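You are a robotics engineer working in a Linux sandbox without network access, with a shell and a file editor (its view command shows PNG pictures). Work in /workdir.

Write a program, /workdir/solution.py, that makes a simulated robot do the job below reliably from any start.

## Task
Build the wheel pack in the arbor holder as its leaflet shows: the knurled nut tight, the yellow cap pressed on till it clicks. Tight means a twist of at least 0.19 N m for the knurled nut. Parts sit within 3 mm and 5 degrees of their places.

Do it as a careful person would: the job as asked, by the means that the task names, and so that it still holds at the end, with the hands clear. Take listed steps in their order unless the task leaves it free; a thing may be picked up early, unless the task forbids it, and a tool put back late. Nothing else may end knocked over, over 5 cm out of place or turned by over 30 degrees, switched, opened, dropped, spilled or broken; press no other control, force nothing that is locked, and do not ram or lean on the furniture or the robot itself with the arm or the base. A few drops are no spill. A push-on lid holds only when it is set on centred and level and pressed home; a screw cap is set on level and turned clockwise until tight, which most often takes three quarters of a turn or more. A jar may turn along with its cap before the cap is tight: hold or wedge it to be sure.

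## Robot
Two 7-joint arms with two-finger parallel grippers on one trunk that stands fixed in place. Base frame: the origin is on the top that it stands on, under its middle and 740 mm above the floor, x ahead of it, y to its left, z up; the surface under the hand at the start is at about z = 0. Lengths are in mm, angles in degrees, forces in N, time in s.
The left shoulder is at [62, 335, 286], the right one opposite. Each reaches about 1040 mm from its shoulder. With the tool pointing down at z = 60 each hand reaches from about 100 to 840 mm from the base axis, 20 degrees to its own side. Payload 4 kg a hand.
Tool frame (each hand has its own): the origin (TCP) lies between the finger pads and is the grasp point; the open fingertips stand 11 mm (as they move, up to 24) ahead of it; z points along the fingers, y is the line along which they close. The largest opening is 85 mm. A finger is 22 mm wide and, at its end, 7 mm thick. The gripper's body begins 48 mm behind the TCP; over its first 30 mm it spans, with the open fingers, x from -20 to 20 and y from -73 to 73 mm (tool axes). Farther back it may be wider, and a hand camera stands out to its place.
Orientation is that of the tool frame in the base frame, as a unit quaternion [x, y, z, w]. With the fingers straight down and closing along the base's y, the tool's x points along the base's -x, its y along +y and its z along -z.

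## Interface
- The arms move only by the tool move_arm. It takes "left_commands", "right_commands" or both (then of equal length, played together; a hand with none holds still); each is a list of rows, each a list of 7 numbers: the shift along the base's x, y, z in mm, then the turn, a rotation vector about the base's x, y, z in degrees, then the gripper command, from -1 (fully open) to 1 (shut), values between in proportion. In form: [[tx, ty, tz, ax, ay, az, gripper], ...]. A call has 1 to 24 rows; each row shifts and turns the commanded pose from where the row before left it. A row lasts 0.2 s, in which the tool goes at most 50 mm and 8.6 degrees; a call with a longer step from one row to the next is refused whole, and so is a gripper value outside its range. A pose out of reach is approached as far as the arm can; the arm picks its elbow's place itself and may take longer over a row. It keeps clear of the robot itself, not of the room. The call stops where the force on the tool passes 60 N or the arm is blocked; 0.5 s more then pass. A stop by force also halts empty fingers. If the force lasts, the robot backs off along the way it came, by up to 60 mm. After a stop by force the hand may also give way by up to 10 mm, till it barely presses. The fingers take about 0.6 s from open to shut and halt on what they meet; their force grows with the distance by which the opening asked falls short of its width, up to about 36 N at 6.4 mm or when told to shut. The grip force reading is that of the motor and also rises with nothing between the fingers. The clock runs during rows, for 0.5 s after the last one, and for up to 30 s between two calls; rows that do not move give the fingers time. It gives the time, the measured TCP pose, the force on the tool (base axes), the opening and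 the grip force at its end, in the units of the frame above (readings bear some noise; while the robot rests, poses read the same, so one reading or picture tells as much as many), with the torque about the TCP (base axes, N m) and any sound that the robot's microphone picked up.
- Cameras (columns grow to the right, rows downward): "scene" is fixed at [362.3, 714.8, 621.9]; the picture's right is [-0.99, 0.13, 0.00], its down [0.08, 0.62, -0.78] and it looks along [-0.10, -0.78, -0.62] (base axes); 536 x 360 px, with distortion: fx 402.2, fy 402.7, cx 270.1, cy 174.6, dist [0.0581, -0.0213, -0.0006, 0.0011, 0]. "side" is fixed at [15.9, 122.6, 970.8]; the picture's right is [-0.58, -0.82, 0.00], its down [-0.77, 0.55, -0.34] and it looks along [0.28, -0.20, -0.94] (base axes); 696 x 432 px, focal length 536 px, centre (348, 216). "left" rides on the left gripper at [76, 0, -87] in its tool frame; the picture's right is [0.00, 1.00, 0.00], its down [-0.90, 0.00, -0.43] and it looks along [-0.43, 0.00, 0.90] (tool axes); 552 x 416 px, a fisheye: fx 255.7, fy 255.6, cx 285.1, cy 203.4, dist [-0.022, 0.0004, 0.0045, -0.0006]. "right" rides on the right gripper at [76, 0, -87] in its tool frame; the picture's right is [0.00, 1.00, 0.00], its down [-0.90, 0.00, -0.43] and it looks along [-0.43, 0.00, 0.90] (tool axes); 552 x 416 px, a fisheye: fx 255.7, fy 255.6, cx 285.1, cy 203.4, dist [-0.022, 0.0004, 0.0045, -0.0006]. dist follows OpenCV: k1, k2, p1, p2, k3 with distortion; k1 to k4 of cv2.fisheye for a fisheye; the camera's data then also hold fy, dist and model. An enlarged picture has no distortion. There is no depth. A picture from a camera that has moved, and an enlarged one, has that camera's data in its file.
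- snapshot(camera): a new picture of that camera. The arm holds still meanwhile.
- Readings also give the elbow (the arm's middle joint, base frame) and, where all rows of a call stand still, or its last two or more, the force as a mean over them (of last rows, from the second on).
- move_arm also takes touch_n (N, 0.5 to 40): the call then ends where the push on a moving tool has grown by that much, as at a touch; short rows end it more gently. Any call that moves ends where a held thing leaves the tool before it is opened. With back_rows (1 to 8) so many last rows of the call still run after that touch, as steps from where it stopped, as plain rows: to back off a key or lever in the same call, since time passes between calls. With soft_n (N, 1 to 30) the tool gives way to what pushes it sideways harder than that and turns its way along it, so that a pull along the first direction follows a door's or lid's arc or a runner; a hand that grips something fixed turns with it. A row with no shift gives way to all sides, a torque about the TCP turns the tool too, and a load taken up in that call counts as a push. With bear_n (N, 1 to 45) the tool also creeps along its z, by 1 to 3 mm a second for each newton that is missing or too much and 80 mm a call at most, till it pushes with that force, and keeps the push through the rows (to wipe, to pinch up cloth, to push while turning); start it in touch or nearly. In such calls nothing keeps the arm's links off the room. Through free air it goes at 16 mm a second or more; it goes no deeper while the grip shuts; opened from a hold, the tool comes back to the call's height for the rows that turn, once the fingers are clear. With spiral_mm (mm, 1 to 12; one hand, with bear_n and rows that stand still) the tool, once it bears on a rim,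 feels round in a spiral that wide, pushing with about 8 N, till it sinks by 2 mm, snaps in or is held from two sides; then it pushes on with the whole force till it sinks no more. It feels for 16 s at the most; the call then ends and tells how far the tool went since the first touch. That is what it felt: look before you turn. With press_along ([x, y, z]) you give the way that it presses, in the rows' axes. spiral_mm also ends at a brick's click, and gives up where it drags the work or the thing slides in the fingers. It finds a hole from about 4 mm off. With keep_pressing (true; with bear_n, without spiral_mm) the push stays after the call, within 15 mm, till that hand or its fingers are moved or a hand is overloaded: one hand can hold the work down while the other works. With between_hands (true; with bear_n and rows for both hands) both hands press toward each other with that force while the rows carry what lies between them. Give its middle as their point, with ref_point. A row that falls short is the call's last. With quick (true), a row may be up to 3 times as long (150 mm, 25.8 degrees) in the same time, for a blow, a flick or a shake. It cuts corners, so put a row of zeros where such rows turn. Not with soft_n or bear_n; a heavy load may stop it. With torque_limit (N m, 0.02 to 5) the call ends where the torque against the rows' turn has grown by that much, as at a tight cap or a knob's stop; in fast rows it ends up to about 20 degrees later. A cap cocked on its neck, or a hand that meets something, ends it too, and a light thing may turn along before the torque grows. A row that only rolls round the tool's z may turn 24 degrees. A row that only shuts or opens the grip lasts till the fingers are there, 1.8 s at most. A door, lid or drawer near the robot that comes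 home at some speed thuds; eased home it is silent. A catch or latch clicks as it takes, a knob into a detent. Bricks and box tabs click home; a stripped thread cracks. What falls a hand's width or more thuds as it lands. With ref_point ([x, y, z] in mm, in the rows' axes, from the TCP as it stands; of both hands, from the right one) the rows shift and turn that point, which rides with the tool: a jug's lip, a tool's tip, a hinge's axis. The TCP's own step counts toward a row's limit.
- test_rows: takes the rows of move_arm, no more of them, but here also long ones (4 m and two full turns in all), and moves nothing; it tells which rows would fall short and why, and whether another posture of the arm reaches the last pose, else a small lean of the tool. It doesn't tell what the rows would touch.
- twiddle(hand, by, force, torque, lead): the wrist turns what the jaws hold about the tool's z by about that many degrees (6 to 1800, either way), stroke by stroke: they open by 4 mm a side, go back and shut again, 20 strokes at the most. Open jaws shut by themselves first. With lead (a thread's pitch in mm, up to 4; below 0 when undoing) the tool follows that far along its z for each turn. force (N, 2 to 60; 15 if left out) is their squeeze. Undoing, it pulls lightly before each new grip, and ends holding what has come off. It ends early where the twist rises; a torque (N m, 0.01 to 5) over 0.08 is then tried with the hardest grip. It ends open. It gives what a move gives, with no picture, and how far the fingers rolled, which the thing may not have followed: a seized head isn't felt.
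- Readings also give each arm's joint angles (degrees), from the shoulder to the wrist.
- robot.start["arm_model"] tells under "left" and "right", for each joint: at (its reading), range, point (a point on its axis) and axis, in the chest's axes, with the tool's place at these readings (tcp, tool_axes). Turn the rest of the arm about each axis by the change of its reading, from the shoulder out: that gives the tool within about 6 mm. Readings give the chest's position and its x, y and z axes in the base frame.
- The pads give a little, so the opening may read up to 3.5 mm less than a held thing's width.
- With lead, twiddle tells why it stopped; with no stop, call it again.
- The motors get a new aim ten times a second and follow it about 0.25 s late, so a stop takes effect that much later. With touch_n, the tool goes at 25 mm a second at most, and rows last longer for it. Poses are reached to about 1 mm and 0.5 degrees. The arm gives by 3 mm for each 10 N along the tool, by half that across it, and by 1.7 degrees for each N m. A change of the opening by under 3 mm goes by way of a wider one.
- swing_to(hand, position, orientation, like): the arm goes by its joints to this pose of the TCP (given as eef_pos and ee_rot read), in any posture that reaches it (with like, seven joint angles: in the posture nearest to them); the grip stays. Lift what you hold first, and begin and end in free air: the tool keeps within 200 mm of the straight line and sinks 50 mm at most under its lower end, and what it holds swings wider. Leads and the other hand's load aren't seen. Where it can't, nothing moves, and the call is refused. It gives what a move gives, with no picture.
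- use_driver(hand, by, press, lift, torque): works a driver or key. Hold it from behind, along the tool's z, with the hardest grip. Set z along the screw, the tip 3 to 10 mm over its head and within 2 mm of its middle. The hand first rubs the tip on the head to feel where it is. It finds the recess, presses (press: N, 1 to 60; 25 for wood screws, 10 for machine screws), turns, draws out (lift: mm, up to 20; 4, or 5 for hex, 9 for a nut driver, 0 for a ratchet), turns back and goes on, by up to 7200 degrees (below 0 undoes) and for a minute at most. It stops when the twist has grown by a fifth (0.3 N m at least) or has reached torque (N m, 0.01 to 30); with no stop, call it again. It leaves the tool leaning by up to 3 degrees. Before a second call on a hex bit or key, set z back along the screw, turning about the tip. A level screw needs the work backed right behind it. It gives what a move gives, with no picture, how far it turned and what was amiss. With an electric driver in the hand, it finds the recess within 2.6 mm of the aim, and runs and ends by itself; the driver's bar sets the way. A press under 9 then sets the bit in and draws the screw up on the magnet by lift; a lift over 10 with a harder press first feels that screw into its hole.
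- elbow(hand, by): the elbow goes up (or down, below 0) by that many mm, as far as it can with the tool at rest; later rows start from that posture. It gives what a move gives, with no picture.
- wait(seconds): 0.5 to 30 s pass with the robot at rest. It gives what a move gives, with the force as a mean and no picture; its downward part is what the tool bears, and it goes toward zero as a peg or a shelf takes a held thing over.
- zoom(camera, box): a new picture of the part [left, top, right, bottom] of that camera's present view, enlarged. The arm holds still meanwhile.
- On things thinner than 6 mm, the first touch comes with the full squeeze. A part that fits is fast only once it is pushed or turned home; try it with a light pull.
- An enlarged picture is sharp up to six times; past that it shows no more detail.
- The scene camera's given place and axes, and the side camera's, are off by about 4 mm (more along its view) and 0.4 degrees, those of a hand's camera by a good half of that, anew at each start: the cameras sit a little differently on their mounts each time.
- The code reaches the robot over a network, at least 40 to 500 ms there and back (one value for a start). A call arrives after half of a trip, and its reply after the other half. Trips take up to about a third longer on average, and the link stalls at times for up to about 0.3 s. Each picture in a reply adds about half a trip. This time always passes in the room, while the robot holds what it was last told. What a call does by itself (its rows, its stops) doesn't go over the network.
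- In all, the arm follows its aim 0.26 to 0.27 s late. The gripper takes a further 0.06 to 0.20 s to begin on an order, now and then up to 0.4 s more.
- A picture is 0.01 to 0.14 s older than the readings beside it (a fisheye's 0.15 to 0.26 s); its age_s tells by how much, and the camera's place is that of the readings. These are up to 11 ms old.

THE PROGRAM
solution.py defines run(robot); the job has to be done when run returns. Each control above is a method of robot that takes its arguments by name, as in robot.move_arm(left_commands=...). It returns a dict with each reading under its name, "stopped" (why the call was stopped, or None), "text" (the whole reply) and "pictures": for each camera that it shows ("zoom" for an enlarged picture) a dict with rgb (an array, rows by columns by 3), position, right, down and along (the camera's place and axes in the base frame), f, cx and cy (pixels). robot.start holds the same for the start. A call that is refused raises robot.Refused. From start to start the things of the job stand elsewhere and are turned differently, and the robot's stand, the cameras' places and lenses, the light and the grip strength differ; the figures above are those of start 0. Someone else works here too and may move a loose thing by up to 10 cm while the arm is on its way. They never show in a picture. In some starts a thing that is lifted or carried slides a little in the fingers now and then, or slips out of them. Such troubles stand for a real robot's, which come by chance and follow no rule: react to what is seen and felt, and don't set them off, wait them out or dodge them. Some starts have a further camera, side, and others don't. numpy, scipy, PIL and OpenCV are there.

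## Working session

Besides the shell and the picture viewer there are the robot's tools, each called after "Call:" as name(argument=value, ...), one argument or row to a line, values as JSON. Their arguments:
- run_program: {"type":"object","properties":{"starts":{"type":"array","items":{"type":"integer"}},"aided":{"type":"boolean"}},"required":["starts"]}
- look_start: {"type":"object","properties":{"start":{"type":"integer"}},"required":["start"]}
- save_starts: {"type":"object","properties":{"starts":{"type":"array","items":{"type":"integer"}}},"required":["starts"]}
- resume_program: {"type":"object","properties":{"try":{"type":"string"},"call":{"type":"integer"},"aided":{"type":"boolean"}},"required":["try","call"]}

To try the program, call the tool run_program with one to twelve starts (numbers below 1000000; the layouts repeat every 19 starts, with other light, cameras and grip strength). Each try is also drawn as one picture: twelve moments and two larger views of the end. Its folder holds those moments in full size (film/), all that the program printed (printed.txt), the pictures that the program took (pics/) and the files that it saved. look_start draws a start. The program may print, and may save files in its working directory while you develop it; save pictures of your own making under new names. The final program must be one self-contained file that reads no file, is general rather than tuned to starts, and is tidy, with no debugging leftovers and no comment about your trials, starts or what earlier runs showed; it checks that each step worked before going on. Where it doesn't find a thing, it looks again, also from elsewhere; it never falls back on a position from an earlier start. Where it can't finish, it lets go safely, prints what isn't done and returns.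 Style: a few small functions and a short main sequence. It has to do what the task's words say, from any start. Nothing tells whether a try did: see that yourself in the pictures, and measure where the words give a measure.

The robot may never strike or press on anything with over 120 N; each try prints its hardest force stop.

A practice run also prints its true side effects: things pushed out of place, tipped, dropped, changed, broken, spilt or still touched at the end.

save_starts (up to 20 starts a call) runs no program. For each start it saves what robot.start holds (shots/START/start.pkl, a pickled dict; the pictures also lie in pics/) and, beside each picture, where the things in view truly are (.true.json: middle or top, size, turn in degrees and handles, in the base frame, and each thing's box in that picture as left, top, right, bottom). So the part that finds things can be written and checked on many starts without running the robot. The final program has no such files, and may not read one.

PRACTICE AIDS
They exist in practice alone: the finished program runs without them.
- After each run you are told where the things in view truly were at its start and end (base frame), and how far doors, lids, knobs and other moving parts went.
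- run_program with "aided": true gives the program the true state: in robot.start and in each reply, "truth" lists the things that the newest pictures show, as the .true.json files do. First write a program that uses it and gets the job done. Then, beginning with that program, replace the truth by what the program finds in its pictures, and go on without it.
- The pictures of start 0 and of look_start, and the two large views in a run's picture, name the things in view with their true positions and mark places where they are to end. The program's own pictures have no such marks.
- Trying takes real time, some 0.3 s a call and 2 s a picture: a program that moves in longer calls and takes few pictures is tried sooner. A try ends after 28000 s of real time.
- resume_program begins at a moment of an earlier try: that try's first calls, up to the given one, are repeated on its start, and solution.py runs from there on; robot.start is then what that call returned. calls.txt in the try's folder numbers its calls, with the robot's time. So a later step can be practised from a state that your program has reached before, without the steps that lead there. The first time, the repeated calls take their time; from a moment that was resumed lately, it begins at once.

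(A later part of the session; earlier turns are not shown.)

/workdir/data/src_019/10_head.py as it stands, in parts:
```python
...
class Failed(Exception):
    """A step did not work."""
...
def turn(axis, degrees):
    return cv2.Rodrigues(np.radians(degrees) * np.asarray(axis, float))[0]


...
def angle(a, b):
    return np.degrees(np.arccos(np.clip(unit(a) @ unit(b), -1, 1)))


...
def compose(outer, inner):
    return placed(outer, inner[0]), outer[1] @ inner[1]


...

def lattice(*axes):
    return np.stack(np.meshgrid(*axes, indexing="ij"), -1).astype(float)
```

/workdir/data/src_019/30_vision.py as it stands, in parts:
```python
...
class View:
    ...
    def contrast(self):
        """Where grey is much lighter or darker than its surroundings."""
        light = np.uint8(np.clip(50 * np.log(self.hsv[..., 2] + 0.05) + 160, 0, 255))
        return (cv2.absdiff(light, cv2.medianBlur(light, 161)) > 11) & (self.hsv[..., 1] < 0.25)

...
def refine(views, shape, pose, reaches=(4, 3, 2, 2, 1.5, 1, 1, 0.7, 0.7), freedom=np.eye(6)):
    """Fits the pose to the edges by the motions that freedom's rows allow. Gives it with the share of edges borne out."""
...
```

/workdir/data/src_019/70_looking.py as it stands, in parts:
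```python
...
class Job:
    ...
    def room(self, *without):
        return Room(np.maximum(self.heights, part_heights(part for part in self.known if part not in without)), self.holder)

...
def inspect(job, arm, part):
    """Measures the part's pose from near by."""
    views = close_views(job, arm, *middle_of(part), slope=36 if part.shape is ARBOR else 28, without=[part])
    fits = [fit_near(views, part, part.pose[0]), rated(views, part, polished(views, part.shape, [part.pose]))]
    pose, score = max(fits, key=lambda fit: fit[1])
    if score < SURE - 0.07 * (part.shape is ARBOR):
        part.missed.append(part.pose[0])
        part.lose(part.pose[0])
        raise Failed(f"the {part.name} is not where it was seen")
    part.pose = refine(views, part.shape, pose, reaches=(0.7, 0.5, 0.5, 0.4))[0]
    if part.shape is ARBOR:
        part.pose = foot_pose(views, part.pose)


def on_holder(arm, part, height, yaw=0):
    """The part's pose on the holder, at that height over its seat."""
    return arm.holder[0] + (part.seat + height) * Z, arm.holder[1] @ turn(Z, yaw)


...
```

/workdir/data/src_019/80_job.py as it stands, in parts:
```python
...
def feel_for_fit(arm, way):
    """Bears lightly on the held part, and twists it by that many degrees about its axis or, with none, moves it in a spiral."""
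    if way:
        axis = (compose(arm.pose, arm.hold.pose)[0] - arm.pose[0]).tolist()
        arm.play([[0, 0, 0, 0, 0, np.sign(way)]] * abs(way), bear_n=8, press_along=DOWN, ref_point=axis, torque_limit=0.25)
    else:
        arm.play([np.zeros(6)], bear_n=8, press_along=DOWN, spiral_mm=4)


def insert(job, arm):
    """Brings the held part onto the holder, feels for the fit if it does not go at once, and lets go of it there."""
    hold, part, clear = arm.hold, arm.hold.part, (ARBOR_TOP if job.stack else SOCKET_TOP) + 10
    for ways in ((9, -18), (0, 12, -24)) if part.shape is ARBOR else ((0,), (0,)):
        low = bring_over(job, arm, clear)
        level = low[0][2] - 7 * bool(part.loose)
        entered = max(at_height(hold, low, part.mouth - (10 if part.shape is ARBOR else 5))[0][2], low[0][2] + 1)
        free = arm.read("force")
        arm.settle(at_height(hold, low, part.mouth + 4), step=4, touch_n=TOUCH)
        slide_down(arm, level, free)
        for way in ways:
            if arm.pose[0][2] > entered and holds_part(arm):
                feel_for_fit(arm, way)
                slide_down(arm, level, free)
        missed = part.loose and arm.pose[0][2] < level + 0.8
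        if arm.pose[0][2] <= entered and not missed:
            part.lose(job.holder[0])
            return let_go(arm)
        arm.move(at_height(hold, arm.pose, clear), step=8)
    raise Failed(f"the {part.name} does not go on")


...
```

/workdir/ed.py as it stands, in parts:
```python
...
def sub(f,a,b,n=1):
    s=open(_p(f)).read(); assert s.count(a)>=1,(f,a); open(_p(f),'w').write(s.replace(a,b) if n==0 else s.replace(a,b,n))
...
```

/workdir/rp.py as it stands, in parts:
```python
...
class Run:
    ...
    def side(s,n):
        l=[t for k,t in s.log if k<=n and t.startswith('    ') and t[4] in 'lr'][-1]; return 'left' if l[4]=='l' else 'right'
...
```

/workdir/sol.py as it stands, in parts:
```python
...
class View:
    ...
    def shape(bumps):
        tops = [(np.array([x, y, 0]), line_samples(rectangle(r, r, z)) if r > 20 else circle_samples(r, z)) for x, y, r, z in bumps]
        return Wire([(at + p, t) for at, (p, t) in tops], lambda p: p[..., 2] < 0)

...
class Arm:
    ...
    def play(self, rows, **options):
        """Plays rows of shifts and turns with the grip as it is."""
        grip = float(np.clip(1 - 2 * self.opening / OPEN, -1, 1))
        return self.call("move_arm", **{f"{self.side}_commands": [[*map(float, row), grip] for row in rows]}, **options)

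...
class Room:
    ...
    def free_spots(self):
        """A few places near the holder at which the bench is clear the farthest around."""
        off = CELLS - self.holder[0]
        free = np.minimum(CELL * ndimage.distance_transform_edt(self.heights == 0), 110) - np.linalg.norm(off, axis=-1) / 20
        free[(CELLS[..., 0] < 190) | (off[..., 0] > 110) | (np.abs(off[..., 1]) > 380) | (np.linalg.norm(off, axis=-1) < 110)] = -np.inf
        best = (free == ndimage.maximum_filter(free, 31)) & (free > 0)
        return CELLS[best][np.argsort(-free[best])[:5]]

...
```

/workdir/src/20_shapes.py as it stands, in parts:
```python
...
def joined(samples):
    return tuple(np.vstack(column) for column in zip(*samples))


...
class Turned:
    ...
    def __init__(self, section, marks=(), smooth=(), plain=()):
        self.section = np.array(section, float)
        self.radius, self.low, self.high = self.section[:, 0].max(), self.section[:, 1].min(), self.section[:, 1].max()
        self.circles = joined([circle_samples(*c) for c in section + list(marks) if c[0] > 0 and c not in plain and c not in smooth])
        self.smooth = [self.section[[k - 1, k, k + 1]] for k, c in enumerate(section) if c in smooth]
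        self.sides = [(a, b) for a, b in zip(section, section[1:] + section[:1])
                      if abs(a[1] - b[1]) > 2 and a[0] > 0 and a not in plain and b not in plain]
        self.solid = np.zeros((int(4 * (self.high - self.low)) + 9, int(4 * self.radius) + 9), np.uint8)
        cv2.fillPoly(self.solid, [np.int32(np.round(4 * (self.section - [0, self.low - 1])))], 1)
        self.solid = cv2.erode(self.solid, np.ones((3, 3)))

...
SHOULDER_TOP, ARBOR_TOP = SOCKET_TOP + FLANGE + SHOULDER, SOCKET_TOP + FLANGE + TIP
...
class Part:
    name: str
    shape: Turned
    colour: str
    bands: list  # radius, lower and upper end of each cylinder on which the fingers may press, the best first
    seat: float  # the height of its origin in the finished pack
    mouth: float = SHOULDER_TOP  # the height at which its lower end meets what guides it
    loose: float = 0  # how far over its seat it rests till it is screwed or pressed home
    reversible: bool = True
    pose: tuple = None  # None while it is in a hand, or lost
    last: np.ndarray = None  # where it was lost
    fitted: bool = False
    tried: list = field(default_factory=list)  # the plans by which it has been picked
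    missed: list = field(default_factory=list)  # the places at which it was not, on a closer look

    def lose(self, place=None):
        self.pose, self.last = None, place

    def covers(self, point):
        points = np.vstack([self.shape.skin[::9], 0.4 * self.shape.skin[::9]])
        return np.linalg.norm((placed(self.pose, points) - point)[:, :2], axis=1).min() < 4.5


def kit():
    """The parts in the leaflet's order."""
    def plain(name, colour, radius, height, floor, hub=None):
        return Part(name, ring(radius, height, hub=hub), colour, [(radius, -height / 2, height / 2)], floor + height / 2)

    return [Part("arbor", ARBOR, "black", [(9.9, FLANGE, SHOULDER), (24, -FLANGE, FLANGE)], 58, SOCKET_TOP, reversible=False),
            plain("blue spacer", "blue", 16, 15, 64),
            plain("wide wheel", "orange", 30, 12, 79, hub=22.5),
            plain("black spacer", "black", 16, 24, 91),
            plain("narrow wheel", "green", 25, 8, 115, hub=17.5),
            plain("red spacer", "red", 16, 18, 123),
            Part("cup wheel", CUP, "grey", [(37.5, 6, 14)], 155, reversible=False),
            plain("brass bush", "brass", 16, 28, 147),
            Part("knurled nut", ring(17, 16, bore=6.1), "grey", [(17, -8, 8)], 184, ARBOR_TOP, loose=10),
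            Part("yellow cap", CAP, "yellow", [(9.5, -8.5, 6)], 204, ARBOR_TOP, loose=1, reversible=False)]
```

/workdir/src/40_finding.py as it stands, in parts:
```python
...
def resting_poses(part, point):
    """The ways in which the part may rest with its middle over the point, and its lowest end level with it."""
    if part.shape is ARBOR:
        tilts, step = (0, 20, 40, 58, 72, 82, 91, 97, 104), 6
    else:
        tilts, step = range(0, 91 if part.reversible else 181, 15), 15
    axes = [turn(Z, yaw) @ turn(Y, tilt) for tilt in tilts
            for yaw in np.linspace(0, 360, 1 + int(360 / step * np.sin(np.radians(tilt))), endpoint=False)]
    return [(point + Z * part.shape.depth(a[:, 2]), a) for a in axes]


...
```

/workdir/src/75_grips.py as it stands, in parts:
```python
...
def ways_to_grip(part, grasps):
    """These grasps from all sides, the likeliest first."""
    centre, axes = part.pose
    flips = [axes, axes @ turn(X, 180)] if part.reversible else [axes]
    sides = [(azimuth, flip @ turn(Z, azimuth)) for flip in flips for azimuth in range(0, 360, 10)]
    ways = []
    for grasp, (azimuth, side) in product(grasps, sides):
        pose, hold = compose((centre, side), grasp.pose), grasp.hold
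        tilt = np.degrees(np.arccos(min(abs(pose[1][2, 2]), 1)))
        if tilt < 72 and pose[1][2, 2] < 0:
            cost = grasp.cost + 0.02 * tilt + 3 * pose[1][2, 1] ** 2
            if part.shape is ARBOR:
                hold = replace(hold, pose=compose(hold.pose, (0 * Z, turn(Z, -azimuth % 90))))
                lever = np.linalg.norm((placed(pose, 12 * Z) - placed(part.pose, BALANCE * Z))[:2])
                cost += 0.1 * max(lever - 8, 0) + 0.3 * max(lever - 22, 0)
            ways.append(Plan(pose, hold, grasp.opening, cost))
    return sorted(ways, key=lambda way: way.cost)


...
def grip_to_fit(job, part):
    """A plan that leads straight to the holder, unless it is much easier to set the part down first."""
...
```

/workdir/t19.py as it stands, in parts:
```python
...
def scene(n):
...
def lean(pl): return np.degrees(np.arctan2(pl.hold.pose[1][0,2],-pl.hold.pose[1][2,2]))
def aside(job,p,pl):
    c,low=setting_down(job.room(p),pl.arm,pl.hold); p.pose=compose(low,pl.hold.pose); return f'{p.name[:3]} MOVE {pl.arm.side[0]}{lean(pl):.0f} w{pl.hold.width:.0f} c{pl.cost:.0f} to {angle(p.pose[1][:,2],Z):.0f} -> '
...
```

```bash
cd /workdir && python3 - <<'E'
from ed import *
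sub('src/30_vision.py','''"""Where grey is much lighter or darker than its surroundings."""''','''"""Where grey is lighter or darker than its near surroundings."""''')
sub('src/30_vision.py','cv2.medianBlur(light, 161)) > 11','cv2.medianBlur(light, 45)) > 6')
sub('src/10_head.py','''def lattice(''','''def flipped(pose):
    return pose[0], pose[1] * [1, -1, -1]


def lattice(''')
sub('src/20_shapes.py','''        self.circles = joined(''','''        self.symmetric = {(r, -z) for r, z in section} == set(section)  # whether it looks the same either way up
        self.circles = joined(''')
sub('src/20_shapes.py','184, ARBOR_TOP, loose=10),','184, ARBOR_TOP, loose=10, reversible=False),')
sub('src/20_shapes.py','    reversible: bool = True\n','    reversible: bool = True  # whether it may go on either way up\n')
sub('src/40_finding.py','91 if part.reversible else 181','91 if part.shape.symmetric else 181')
sub('src/70_looking.py','''    part.pose = refine(views, part.shape, pose, reaches=(0.7, 0.5, 0.5, 0.4))[0]
''','''    if part.shape.symmetric and angle(pose[1][:, 2], part.pose[1][:, 2]) > 90:
        pose = flipped(pose)
    part.pose = refine(views, part.shape, pose, reaches=(0.7, 0.5, 0.5, 0.4))[0]
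''')
sub('src/75_grips.py','''    centre, axes = part.pose
    flips = [axes, axes @ turn(X, 180)] if part.reversible else [axes]
    sides = [(azimuth, flip @ turn(Z, azimuth)) for flip in flips for azimuth in range(0, 360, 10)]
''','''    ends = [part.pose, flipped(part.pose)] if part.reversible else [part.pose]
    sides = [(azimuth, (centre, axes @ turn(Z, azimuth))) for centre, axes in ends for azimuth in range(0, 360, 10)]
''')
sub('src/75_grips.py','compose((centre, side), grasp.pose)','compose(side, grasp.pose)')
sub('src/80_job.py','''        arm.play([[0, 0, 0, 0, 0, np.sign(way)]] * abs(way), bear_n=8''','''        count = min(abs(way), 24)
        arm.play([[0, 0, 0, 0, 0, way / count]] * count, bear_n=8''')
sub('src/80_job.py','((9, -18), (0, 12, -24))','((10, -20), (22, -44))')
sub('src/80_job.py','''        missed = part.loose and arm.pose[0][2] < level + 0.8
        if arm.pose[0][2] <= entered and not missed:''','''        passed = part.loose and arm.pose[0][2] < level + 0.8
        if arm.pose[0][2] <= entered and not passed:''')
sub('src/80_job.py','''    raise Failed(f"the {part.name} does not go on")
''','''    if passed and part.shape.symmetric:
        hold.pose = flipped(hold.pose)
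        raise Failed(f"the {part.name} does not catch this way up")
    raise Failed(f"the {part.name} does not go on")
''')
E
./build.sh; cat > t45.py <<'E'
from t19 import *
for n in map(int,sys.argv[1:]):
  for case in range(3):
    job=scene(n); o=f'{n%19:2d} '
    for p in job.parts[:8]: p.pose=on_holder(job.arms[0],p,0); p.fitted=True
    p=job.parts[8]; spot=job.room(p).free_spots[case]; p.pose=flipped((spot+8*Z,np.eye(3))); o+=f'{spot[:2]} '
    for k in range(4):
        pl=grip_to_fit(job,p)
        if pl is None: o+='NONE'; break
        if pl.direct: o+=f'fit {pl.arm.side[0]}{lean(pl):.0f} c{pl.cost:.0f} open {pl.opening}'; break
        o+=aside(job,p,pl)
    print(o,flush=True)
E
time python3 t45.py 21 25 35 33
```

```text
 2 [212. -18.] knu MOVE r140 w34 c10 to 90 -> fit r90 c3 open 46
 2 [ 474. -388.] knu MOVE l-140 w34 c9 to 90 -> fit l-75 c3 open 46
 2 [ 196. -388.] knu MOVE r140 w34 c9 to 90 -> fit r90 c3 open 46
 6 [ 210. -110.] knu MOVE r140 w34 c10 to 90 -> fit r90 c4 open 46
 6 [ 380. -488.] knu MOVE r140 w34 c10 to 90 -> fit r90 c4 open 46
 6 [ 192. -474.] knu MOVE r140 w34 c9 to 90 -> fit r90 c4 open 46
16 [ 234. -290.] knu MOVE r140 w34 c9 to 90 -> fit r90 c3 open 46
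16 [ 472. -290.] knu MOVE r140 w34 c9 to 90 -> fit r90 c3 open 46
16 [236.  78.] knu MOVE r140 w34 c10 to 90 -> fit r90 c3 open 46
14 [190. -12.] knu MOVE r140 w34 c11 to 90 -> fit r-90 c5 open 46
14 [ 194. -390.] knu MOVE r140 w34 c10 to 90 -> fit r-90 c5 open 46
14 [ 414. -102.] knu MOVE r140 w34 c10 to 90 -> fit r-90 c5 open 46
real	1m14.252s
user	1m14.173s
sys	0m0.204s
```

```bash
cd /workdir && ls && cat build.sh && wc -l src/*
```

```text
__pycache__
build.sh
collect.py
dat.py
data
dev
ed.py
ev.sh
exp0.py
last.sh
lg.sh
lib0.py
mont.py
ortho.py
pics
rect.py
rp.py
runs
shots
sol.py
solution.py
src
start0
t1.py
t10.py
t11.py
t12.py
t13.py
t14.py
t15.py
t16.py
t17.py
t18.py
t19.py
t2.py
t20.py
t21.py
t22.py
t23.py
t24.py
t25.py
t26.py
t27.py
t28.py
t29.py
t3.py
t30.py
t31.py
t32.py
t33.py
t34.py
t35.py
t36.py
t37.py
t38.py
t39.py
t4.py
t40.py
t41.py
t42.py
t43.py
t44.py
t45.py
t5.py
t6.py
t7.py
t8.py
t9.py
tr.py
#!/bin/bash
# sol.py: library for offline tests; solution.py: with dev logging, or clean with "final"
cd /workdir; cat src/*.py > sol.py
if [ "$1" = final ]; then cp sol.py solution.py; else cat sol.py dev/dev.py > solution.py; fi
   77 src/10_head.py
  182 src/20_shapes.py
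  215 src/30_vision.py
  139 src/40_finding.py
  115 src/45_bench.py
  191 src/50_arm.py
  135 src/60_plan.py
  214 src/70_looking.py
  168 src/75_grips.py
  286 src/80_job.py
 1722 total
```

```bash
cd /workdir && cat dev/dev.py && cat ev.sh lg.sh && ls dev
```

```text
# ================================================================ DEV ONLY
import pickle, time, os, sys, json, resource
np.set_printoptions(suppress=True, precision=1, linewidth=220)
_log = open('log.txt', 'w')
class _G: cap = 3400; fails = 0; n = 0; t = 0; truth = {}; k = 0; job = None; cost = {}; t0 = time.time()
def L(*a): print(f'[{_G.n} {_G.t:.0f}s]', *a, file=_log, flush=True)
TN = {'arbor': 'wheel arbor', 'wide wheel': 'wide grinding wheel', 'narrow wheel': 'narrow grinding wheel', 'cup wheel': 'cup grinding wheel', 'yellow cap': 'thread cap'}
class _Robot:
    def __init__(s, r): s.r = r; s.start = r.start; s.Refused = r.Refused
    def __getattr__(s, name):
        def call(**kw):
            _G.n += 1; t0 = time.time()
            if t0 - _G.t0 > _G.cap: raise SystemExit('dev time cap')
            try: r = getattr(s.r, name)(**kw)
            except s.r.Refused as e: L('    REFUSED', name, e); raise
            _G.t = r.get('t', _G.t); c = _G.cost.setdefault(name, [0, 0]); c[0] += 1; c[1] += round(time.time() - t0, 1)
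            for t in r.get('truth', []): _G.truth[t['name']] = t
            if name == 'wait' and 'heard' in r['text']: L('    wait', [x for x in r['text'].split('\n') if 'heard' in x])
            h = kw.get('hand') or ('left' if 'left_commands' in kw else 'right' if 'right_commands' in kw else None)
            if h:
                ex = [x for x in r['text'].split('\n') if not x.startswith(('left', 'right', 'chest', 't:', 'truth', 'stops so', 'stopped in'))]
                rows = kw.get(h + '_commands'); d = f"{len(rows)}x{np.sum(rows, 0)[:6]}" if rows else ''
                L('   ', h[0], name[:5], d, {k: v for k, v in kw.items() if k not in ('hand', 'position', 'orientation', 'like', h + '_commands', 'touch_n')} or '', r[h + '_eef_pos'], 'F', r[h + '_force'], 'M', r[h + '_ft_torque'], 'w', r[h + '_grip_width'],
                  np.round(r[h + '_joint angles']).astype(int) if name == 'swing_to' else '', ('STOP ' + r['stopped'][:90]) if r['stopped'] else '', [x[:400] for x in ex] or '')
            return r
        return call
def _draw(v, shape, pose, sz=360):
    im = (255 * (np.clip(v.rgb, 0, 255) / 255.) ** 0.75).astype(np.uint8)
    if pose is not None:
        p, _, g, w = match(v, shape, pose, 0.6)
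        for q, k in zip(v.project(p), w): cv2.circle(im, (int(q[0] * 4), int(q[1] * 4)), 6, (0, 255, 0) if k > 0.3 else (255, 0, 255), -1, shift=2)
    return cv2.resize(im, (sz, sz), interpolation=cv2.INTER_AREA)
_views = []
_view0 = Arm.view
def _view(s, *a):
    v = _view0(s, *a); _views.append(v); del _views[:-2]; return v
Arm.view = _view
def _save(tag, views, shape, pose):
    for v in views:
        _G.k += 1; im = _draw(v, shape, pose); cv2.putText(im, f'{_G.n} {tag}', (4, 14), 0, 0.45, (255, 255, 0)); cv2.imwrite(f'fit_{_G.k:03d}.jpg', im[..., ::-1])
_last = {}
def _wrap(name, before=None, after=None):
    f = globals()[name]
    def g(*a, **kw):
        t = time.time()
        if before: before(*a, **kw)
        try: r = f(*a, **kw)
        except Failed as e:
            L(name, 'FAILED', e, *([f"{_last['near'][1]:.2f} {_last['rated'][1]:.2f}"] if name == 'inspect' and 'near' in _last else []))
            if name in ('inspect', 'grip', 'measure_hold'): _save(name + ' failed', _views[-2:] if name == 'inspect' else _views[-1:], None, None)
            _G.fails += name in ('fit', 'move_aside', 'tighten', 'press')
            if _G.fails > 13: raise SystemExit('dev failure cap')
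            raise
        if after: after(r, time.time() - t, *a, **kw)
        return r
    globals()[name] = g
def _err(part, pose):
    T = _G.truth.get(TN.get(part.name, part.name))
    if pose is None: return 'None'
    c = pose[0] + pose[1][:, 2] * (56 if part.shape is ARBOR else 0)
    return f"{c} tilt {angle(pose[1][:, 2], Z):.1f} yaw {np.degrees(np.arctan2(pose[1][1, 0], pose[1][0, 0])) % 90:.1f}" + (f" TRUE {T['centre']} {T['tilt']} {T['yaw'] % 90}" if T else '')
def _dump(job, *a):
    _G.job = job
    def armstate(x):
        d = {k: v for k, v in vars(x).items() if k not in ('lens', 'robot')}
        d['reading'] = {k: v for k, v in x.reading.items() if k != 'pictures'}
        d['hold'] = x.hold and (x.hold.part.name, x.hold.pose, x.hold.width); return d
    st = dict(holder=job.holder, ground=job.ground.astype(np.float16), surveys=job.surveys, last=[p.last for p in job.parts], heights=job.heights.astype(np.float16), parts=[(p.pose, p.fitted, p.loose, [t.pose for t in p.tried]) for p in job.parts], arms=[armstate(x) for x in job.arms])
    pickle.dump(st, open(f'state_{_G.n}.pkl', 'wb'))
def restore(job, path, keep_reading=False):
    st = pickle.load(open(path, 'rb')); job.holder = st['holder']; job.heights = st['heights'].astype(np.float32); job.ground = st.get('ground', st['heights']).astype(np.float32); job.surveys = st.get('surveys', 1)
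    for p, l in zip(job.parts, st.get('last', [])): p.last = l
    for p, (pose, fitted, loose, tried) in zip(job.parts, st['parts']): p.pose, p.fitted, p.loose, p.tried = pose, fitted, loose, [Plan(t, None, 0, 0) for t in tried]
    by = {a.side: a for a in job.arms}; job.arms = [by[d['side']] for d in st['arms']]
    for a, d in zip(job.arms, st['arms']):
        for k, v in d.items():
            if k != 'reading' or keep_reading: setattr(a, k, v)
        if a.hold: a.hold = Hold(next(p for p in job.parts if p.name == a.hold[0]), *a.hold[1:])
def _keep(name):
    return lambda r, t, *a, **k: _last.__setitem__(name, r)
def _mem(): return f'real {time.time() - _G.t0:.0f}s mem {resource.getrusage(0).ru_maxrss >> 10}'
_wrap('between_pads', after=_keep('pads')); _wrap('refine', after=_keep('refine')); _wrap('best_fit', after=_keep('best')); _wrap('fit_near', after=_keep('near')); _wrap('rated', after=_keep('rated'))
_wrap('find_holder', after=lambda r, t, v: L('holder', r[0][0], f'{r[1]:.2f}'))
_wrap('measure_holder', after=lambda r, t, job, arm: L('calib', arm.side, arm.holder[0], turn_vector(arm.holder[1]), arm.mount))
_wrap('find', after=lambda r, t, v, part, o, g: L('find', part.name, f'{r[1]:.2f}', _err(part, r[0]), f'{t:.0f}s'))
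def _map(r, t, vs, ground, parts):
    m = np.dstack([mosaic(vs, [v.rgb[..., k] for v in vs], CELLS + 12 * Z) for k in range(3)]); H = np.maximum(r, part_heights(parts))
    cm = cv2.applyColorMap(np.uint8(np.clip(np.sqrt(H / 150), 0, 1) * 255), cv2.COLORMAP_TURBO)[..., ::-1]
    cv2.imwrite(f'map_{_G.n}.jpg', np.vstack([np.uint8(np.clip(x, 0, 255))[40:380][::-1, ::-1] for x in (1.3 * m, .5 * m + .6 * cm * (H > 0)[..., None])])[..., ::-1])
_wrap('bench_heights', after=_map)
for _n in ('fit', 'tighten', 'press'):
    _wrap(_n, before=lambda job, part, n=_n: (_dump(job), L('=====', n, part.name, _mem())))
_wrap('inspect', after=lambda r, t, job, arm, part: (L('inspect', part.name, f"{_last['near'][1]:.2f} {_last['rated'][1]:.2f}", _err(part, part.pose)), _save('inspect', _views[-2:], part.shape, part.pose), _dump(job)))
def _plan(r, t, *a):
    if r is None: return L('plan None', f'{t:.1f}s')
    h = r.hold.pose; L('plan', r.hold.part.name, r.arm.side, f'cost {r.cost:.1f} lean {np.degrees(np.arctan2(h[1][0, 2], -h[1][2, 2])):.0f} tcp', inverse(h)[0], 'open', r.opening, 'z', np.round(r.pose[1][:, 2] * 100), 'x', np.round(r.pose[1][:, 0] * 100), f'{t:.1f}s')
_wrap('plan_grip', after=_plan)
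def _hold(r, t, arm):
    h = arm.hold; L('hold', h.pose[0], 'axis', np.round(h.pose[1][:, 2] * 100, 1), f"score {_last['pads'][1]:.2f} change {r:.1f}", _err(h.part, compose(arm.pose, h.pose))); _save('hold', _views[-1:], h.part.shape, compose(arm.pose, h.pose))
_wrap('measure_hold', after=_hold)
_wrap('grip', after=lambda r, t, job, arm, part, plan: (L('gripped', f"hover score {_last['refine'][1]:.2f} shift", _last['refine'][0][0] - part.pose[0]), _save('hover', _views[-1:], part.shape, _last['refine'][0])))
_wrap('pick', after=lambda r, t, job, *a: _dump(job))
_wrap('bring_over', after=lambda r, t, job, arm, h: (L('over; low', r[0]), _dump(job)))
_wrap('slide_down', after=lambda r, t, arm, level, f: L(f'slid, short {arm.pose[0][2] - level:.1f}'))
_wrap('set_down', before=lambda job, arm: L('set_down', arm.hold.part.name))
_wrap('relocate', before=lambda job, part: L('relocate', part.name, part.last))
_wrap('look_on_pack', after=lambda r, t, job, part: L('on pack', r, _err(part, part.pose), f'{t:.0f}s'))
_wrap('route', after=lambda r, t, *a: (len(r) > 3 or t > 1) and L('route', len(r), f'{t:.1f}s'))
_wrap('check_seat', after=lambda r, t, job, part, h: (L('seat', r is not None, f"{_last['best'][1]:.2f} {_last['rated'][1]:.2f}", _last['best'][0][0] - on_holder(job.arms[0], part, h)[0], _err(part, _last['best'][0])), _save('seat', _views[-2:], part.shape, _last['best'][0])))
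for _n in ('insert', 'move_aside', 'survey', 'locate_holder'): _wrap(_n)
_run0, _Job0 = run, Job
class Job(_Job0):
    def __init__(s, robot):
        if os.path.exists('/workdir/resume.txt') and robot.start['t'] > 0:
            path = open('/workdir/resume.txt').read().strip(); st = robot.start
            robot.start = dict(st, pictures=pickle.load(open(os.path.dirname(path) + '/lens.pkl', 'rb')))
            _Job0.__init__(s, robot); restore(s, path); _G.n = int(path.split('_')[-1][:-4])
        else: _Job0.__init__(s, robot)
        pickle.dump({a.side: a.lens for a in s.arms}, open('lens.pkl', 'wb')); _G.job = s
def run(robot):
    robot = _Robot(robot)
    try:
        if os.path.exists('/workdir/dev/exp.py') and robot.start['t'] > 0: exec(open('/workdir/dev/exp.py').read(), globals()); experiment(Job(robot))
        else: _run0(robot)
    except (Failed, SystemExit) as e: print('ENDED', repr(e))
    finally: L(_G.cost, time.process_time()); print(f'calls {_G.n} sim {_G.t:.0f}s real {time.time() - _G.t0:.0f}s mem {resource.getrusage(0).ru_maxrss >> 10}')
if os.path.exists('/workdir/dev/patch.py'): exec(open('/workdir/dev/patch.py').read())
#!/bin/bash
# notable events of runs: ev.sh prefix
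for d in /workdir/runs/$1*; do echo "#### $d"; grep -a 'FAILED\|REFUSED\|left the tool\|spiral\|heard\|seat False\|plan None\|change \([2-9]\|[0-9][0-9]\)\.[0-9] \|60 N\|blocked\|relocate\|set_down\|on pack\|TWIST\|\] route [0-9]* [1-9]' $d/log.txt | grep -av '\] \(fit\|insert\|pick\|move_aside\) FAILED' | sed 's/the commanded pose is.*\(\[.*\)$/\1/' | cut -c1-${2:-170}; done
#!/bin/bash
# short log of a run: lg.sh prefix [width]
d=$(ls -d /workdir/runs/${1:-}* | tail -1); echo $d; grep -a -v '^\[[0-9]* [0-9]*s\]     [lr] ' $d/log.txt | cut -c1-${2:-200}
dev.py
```

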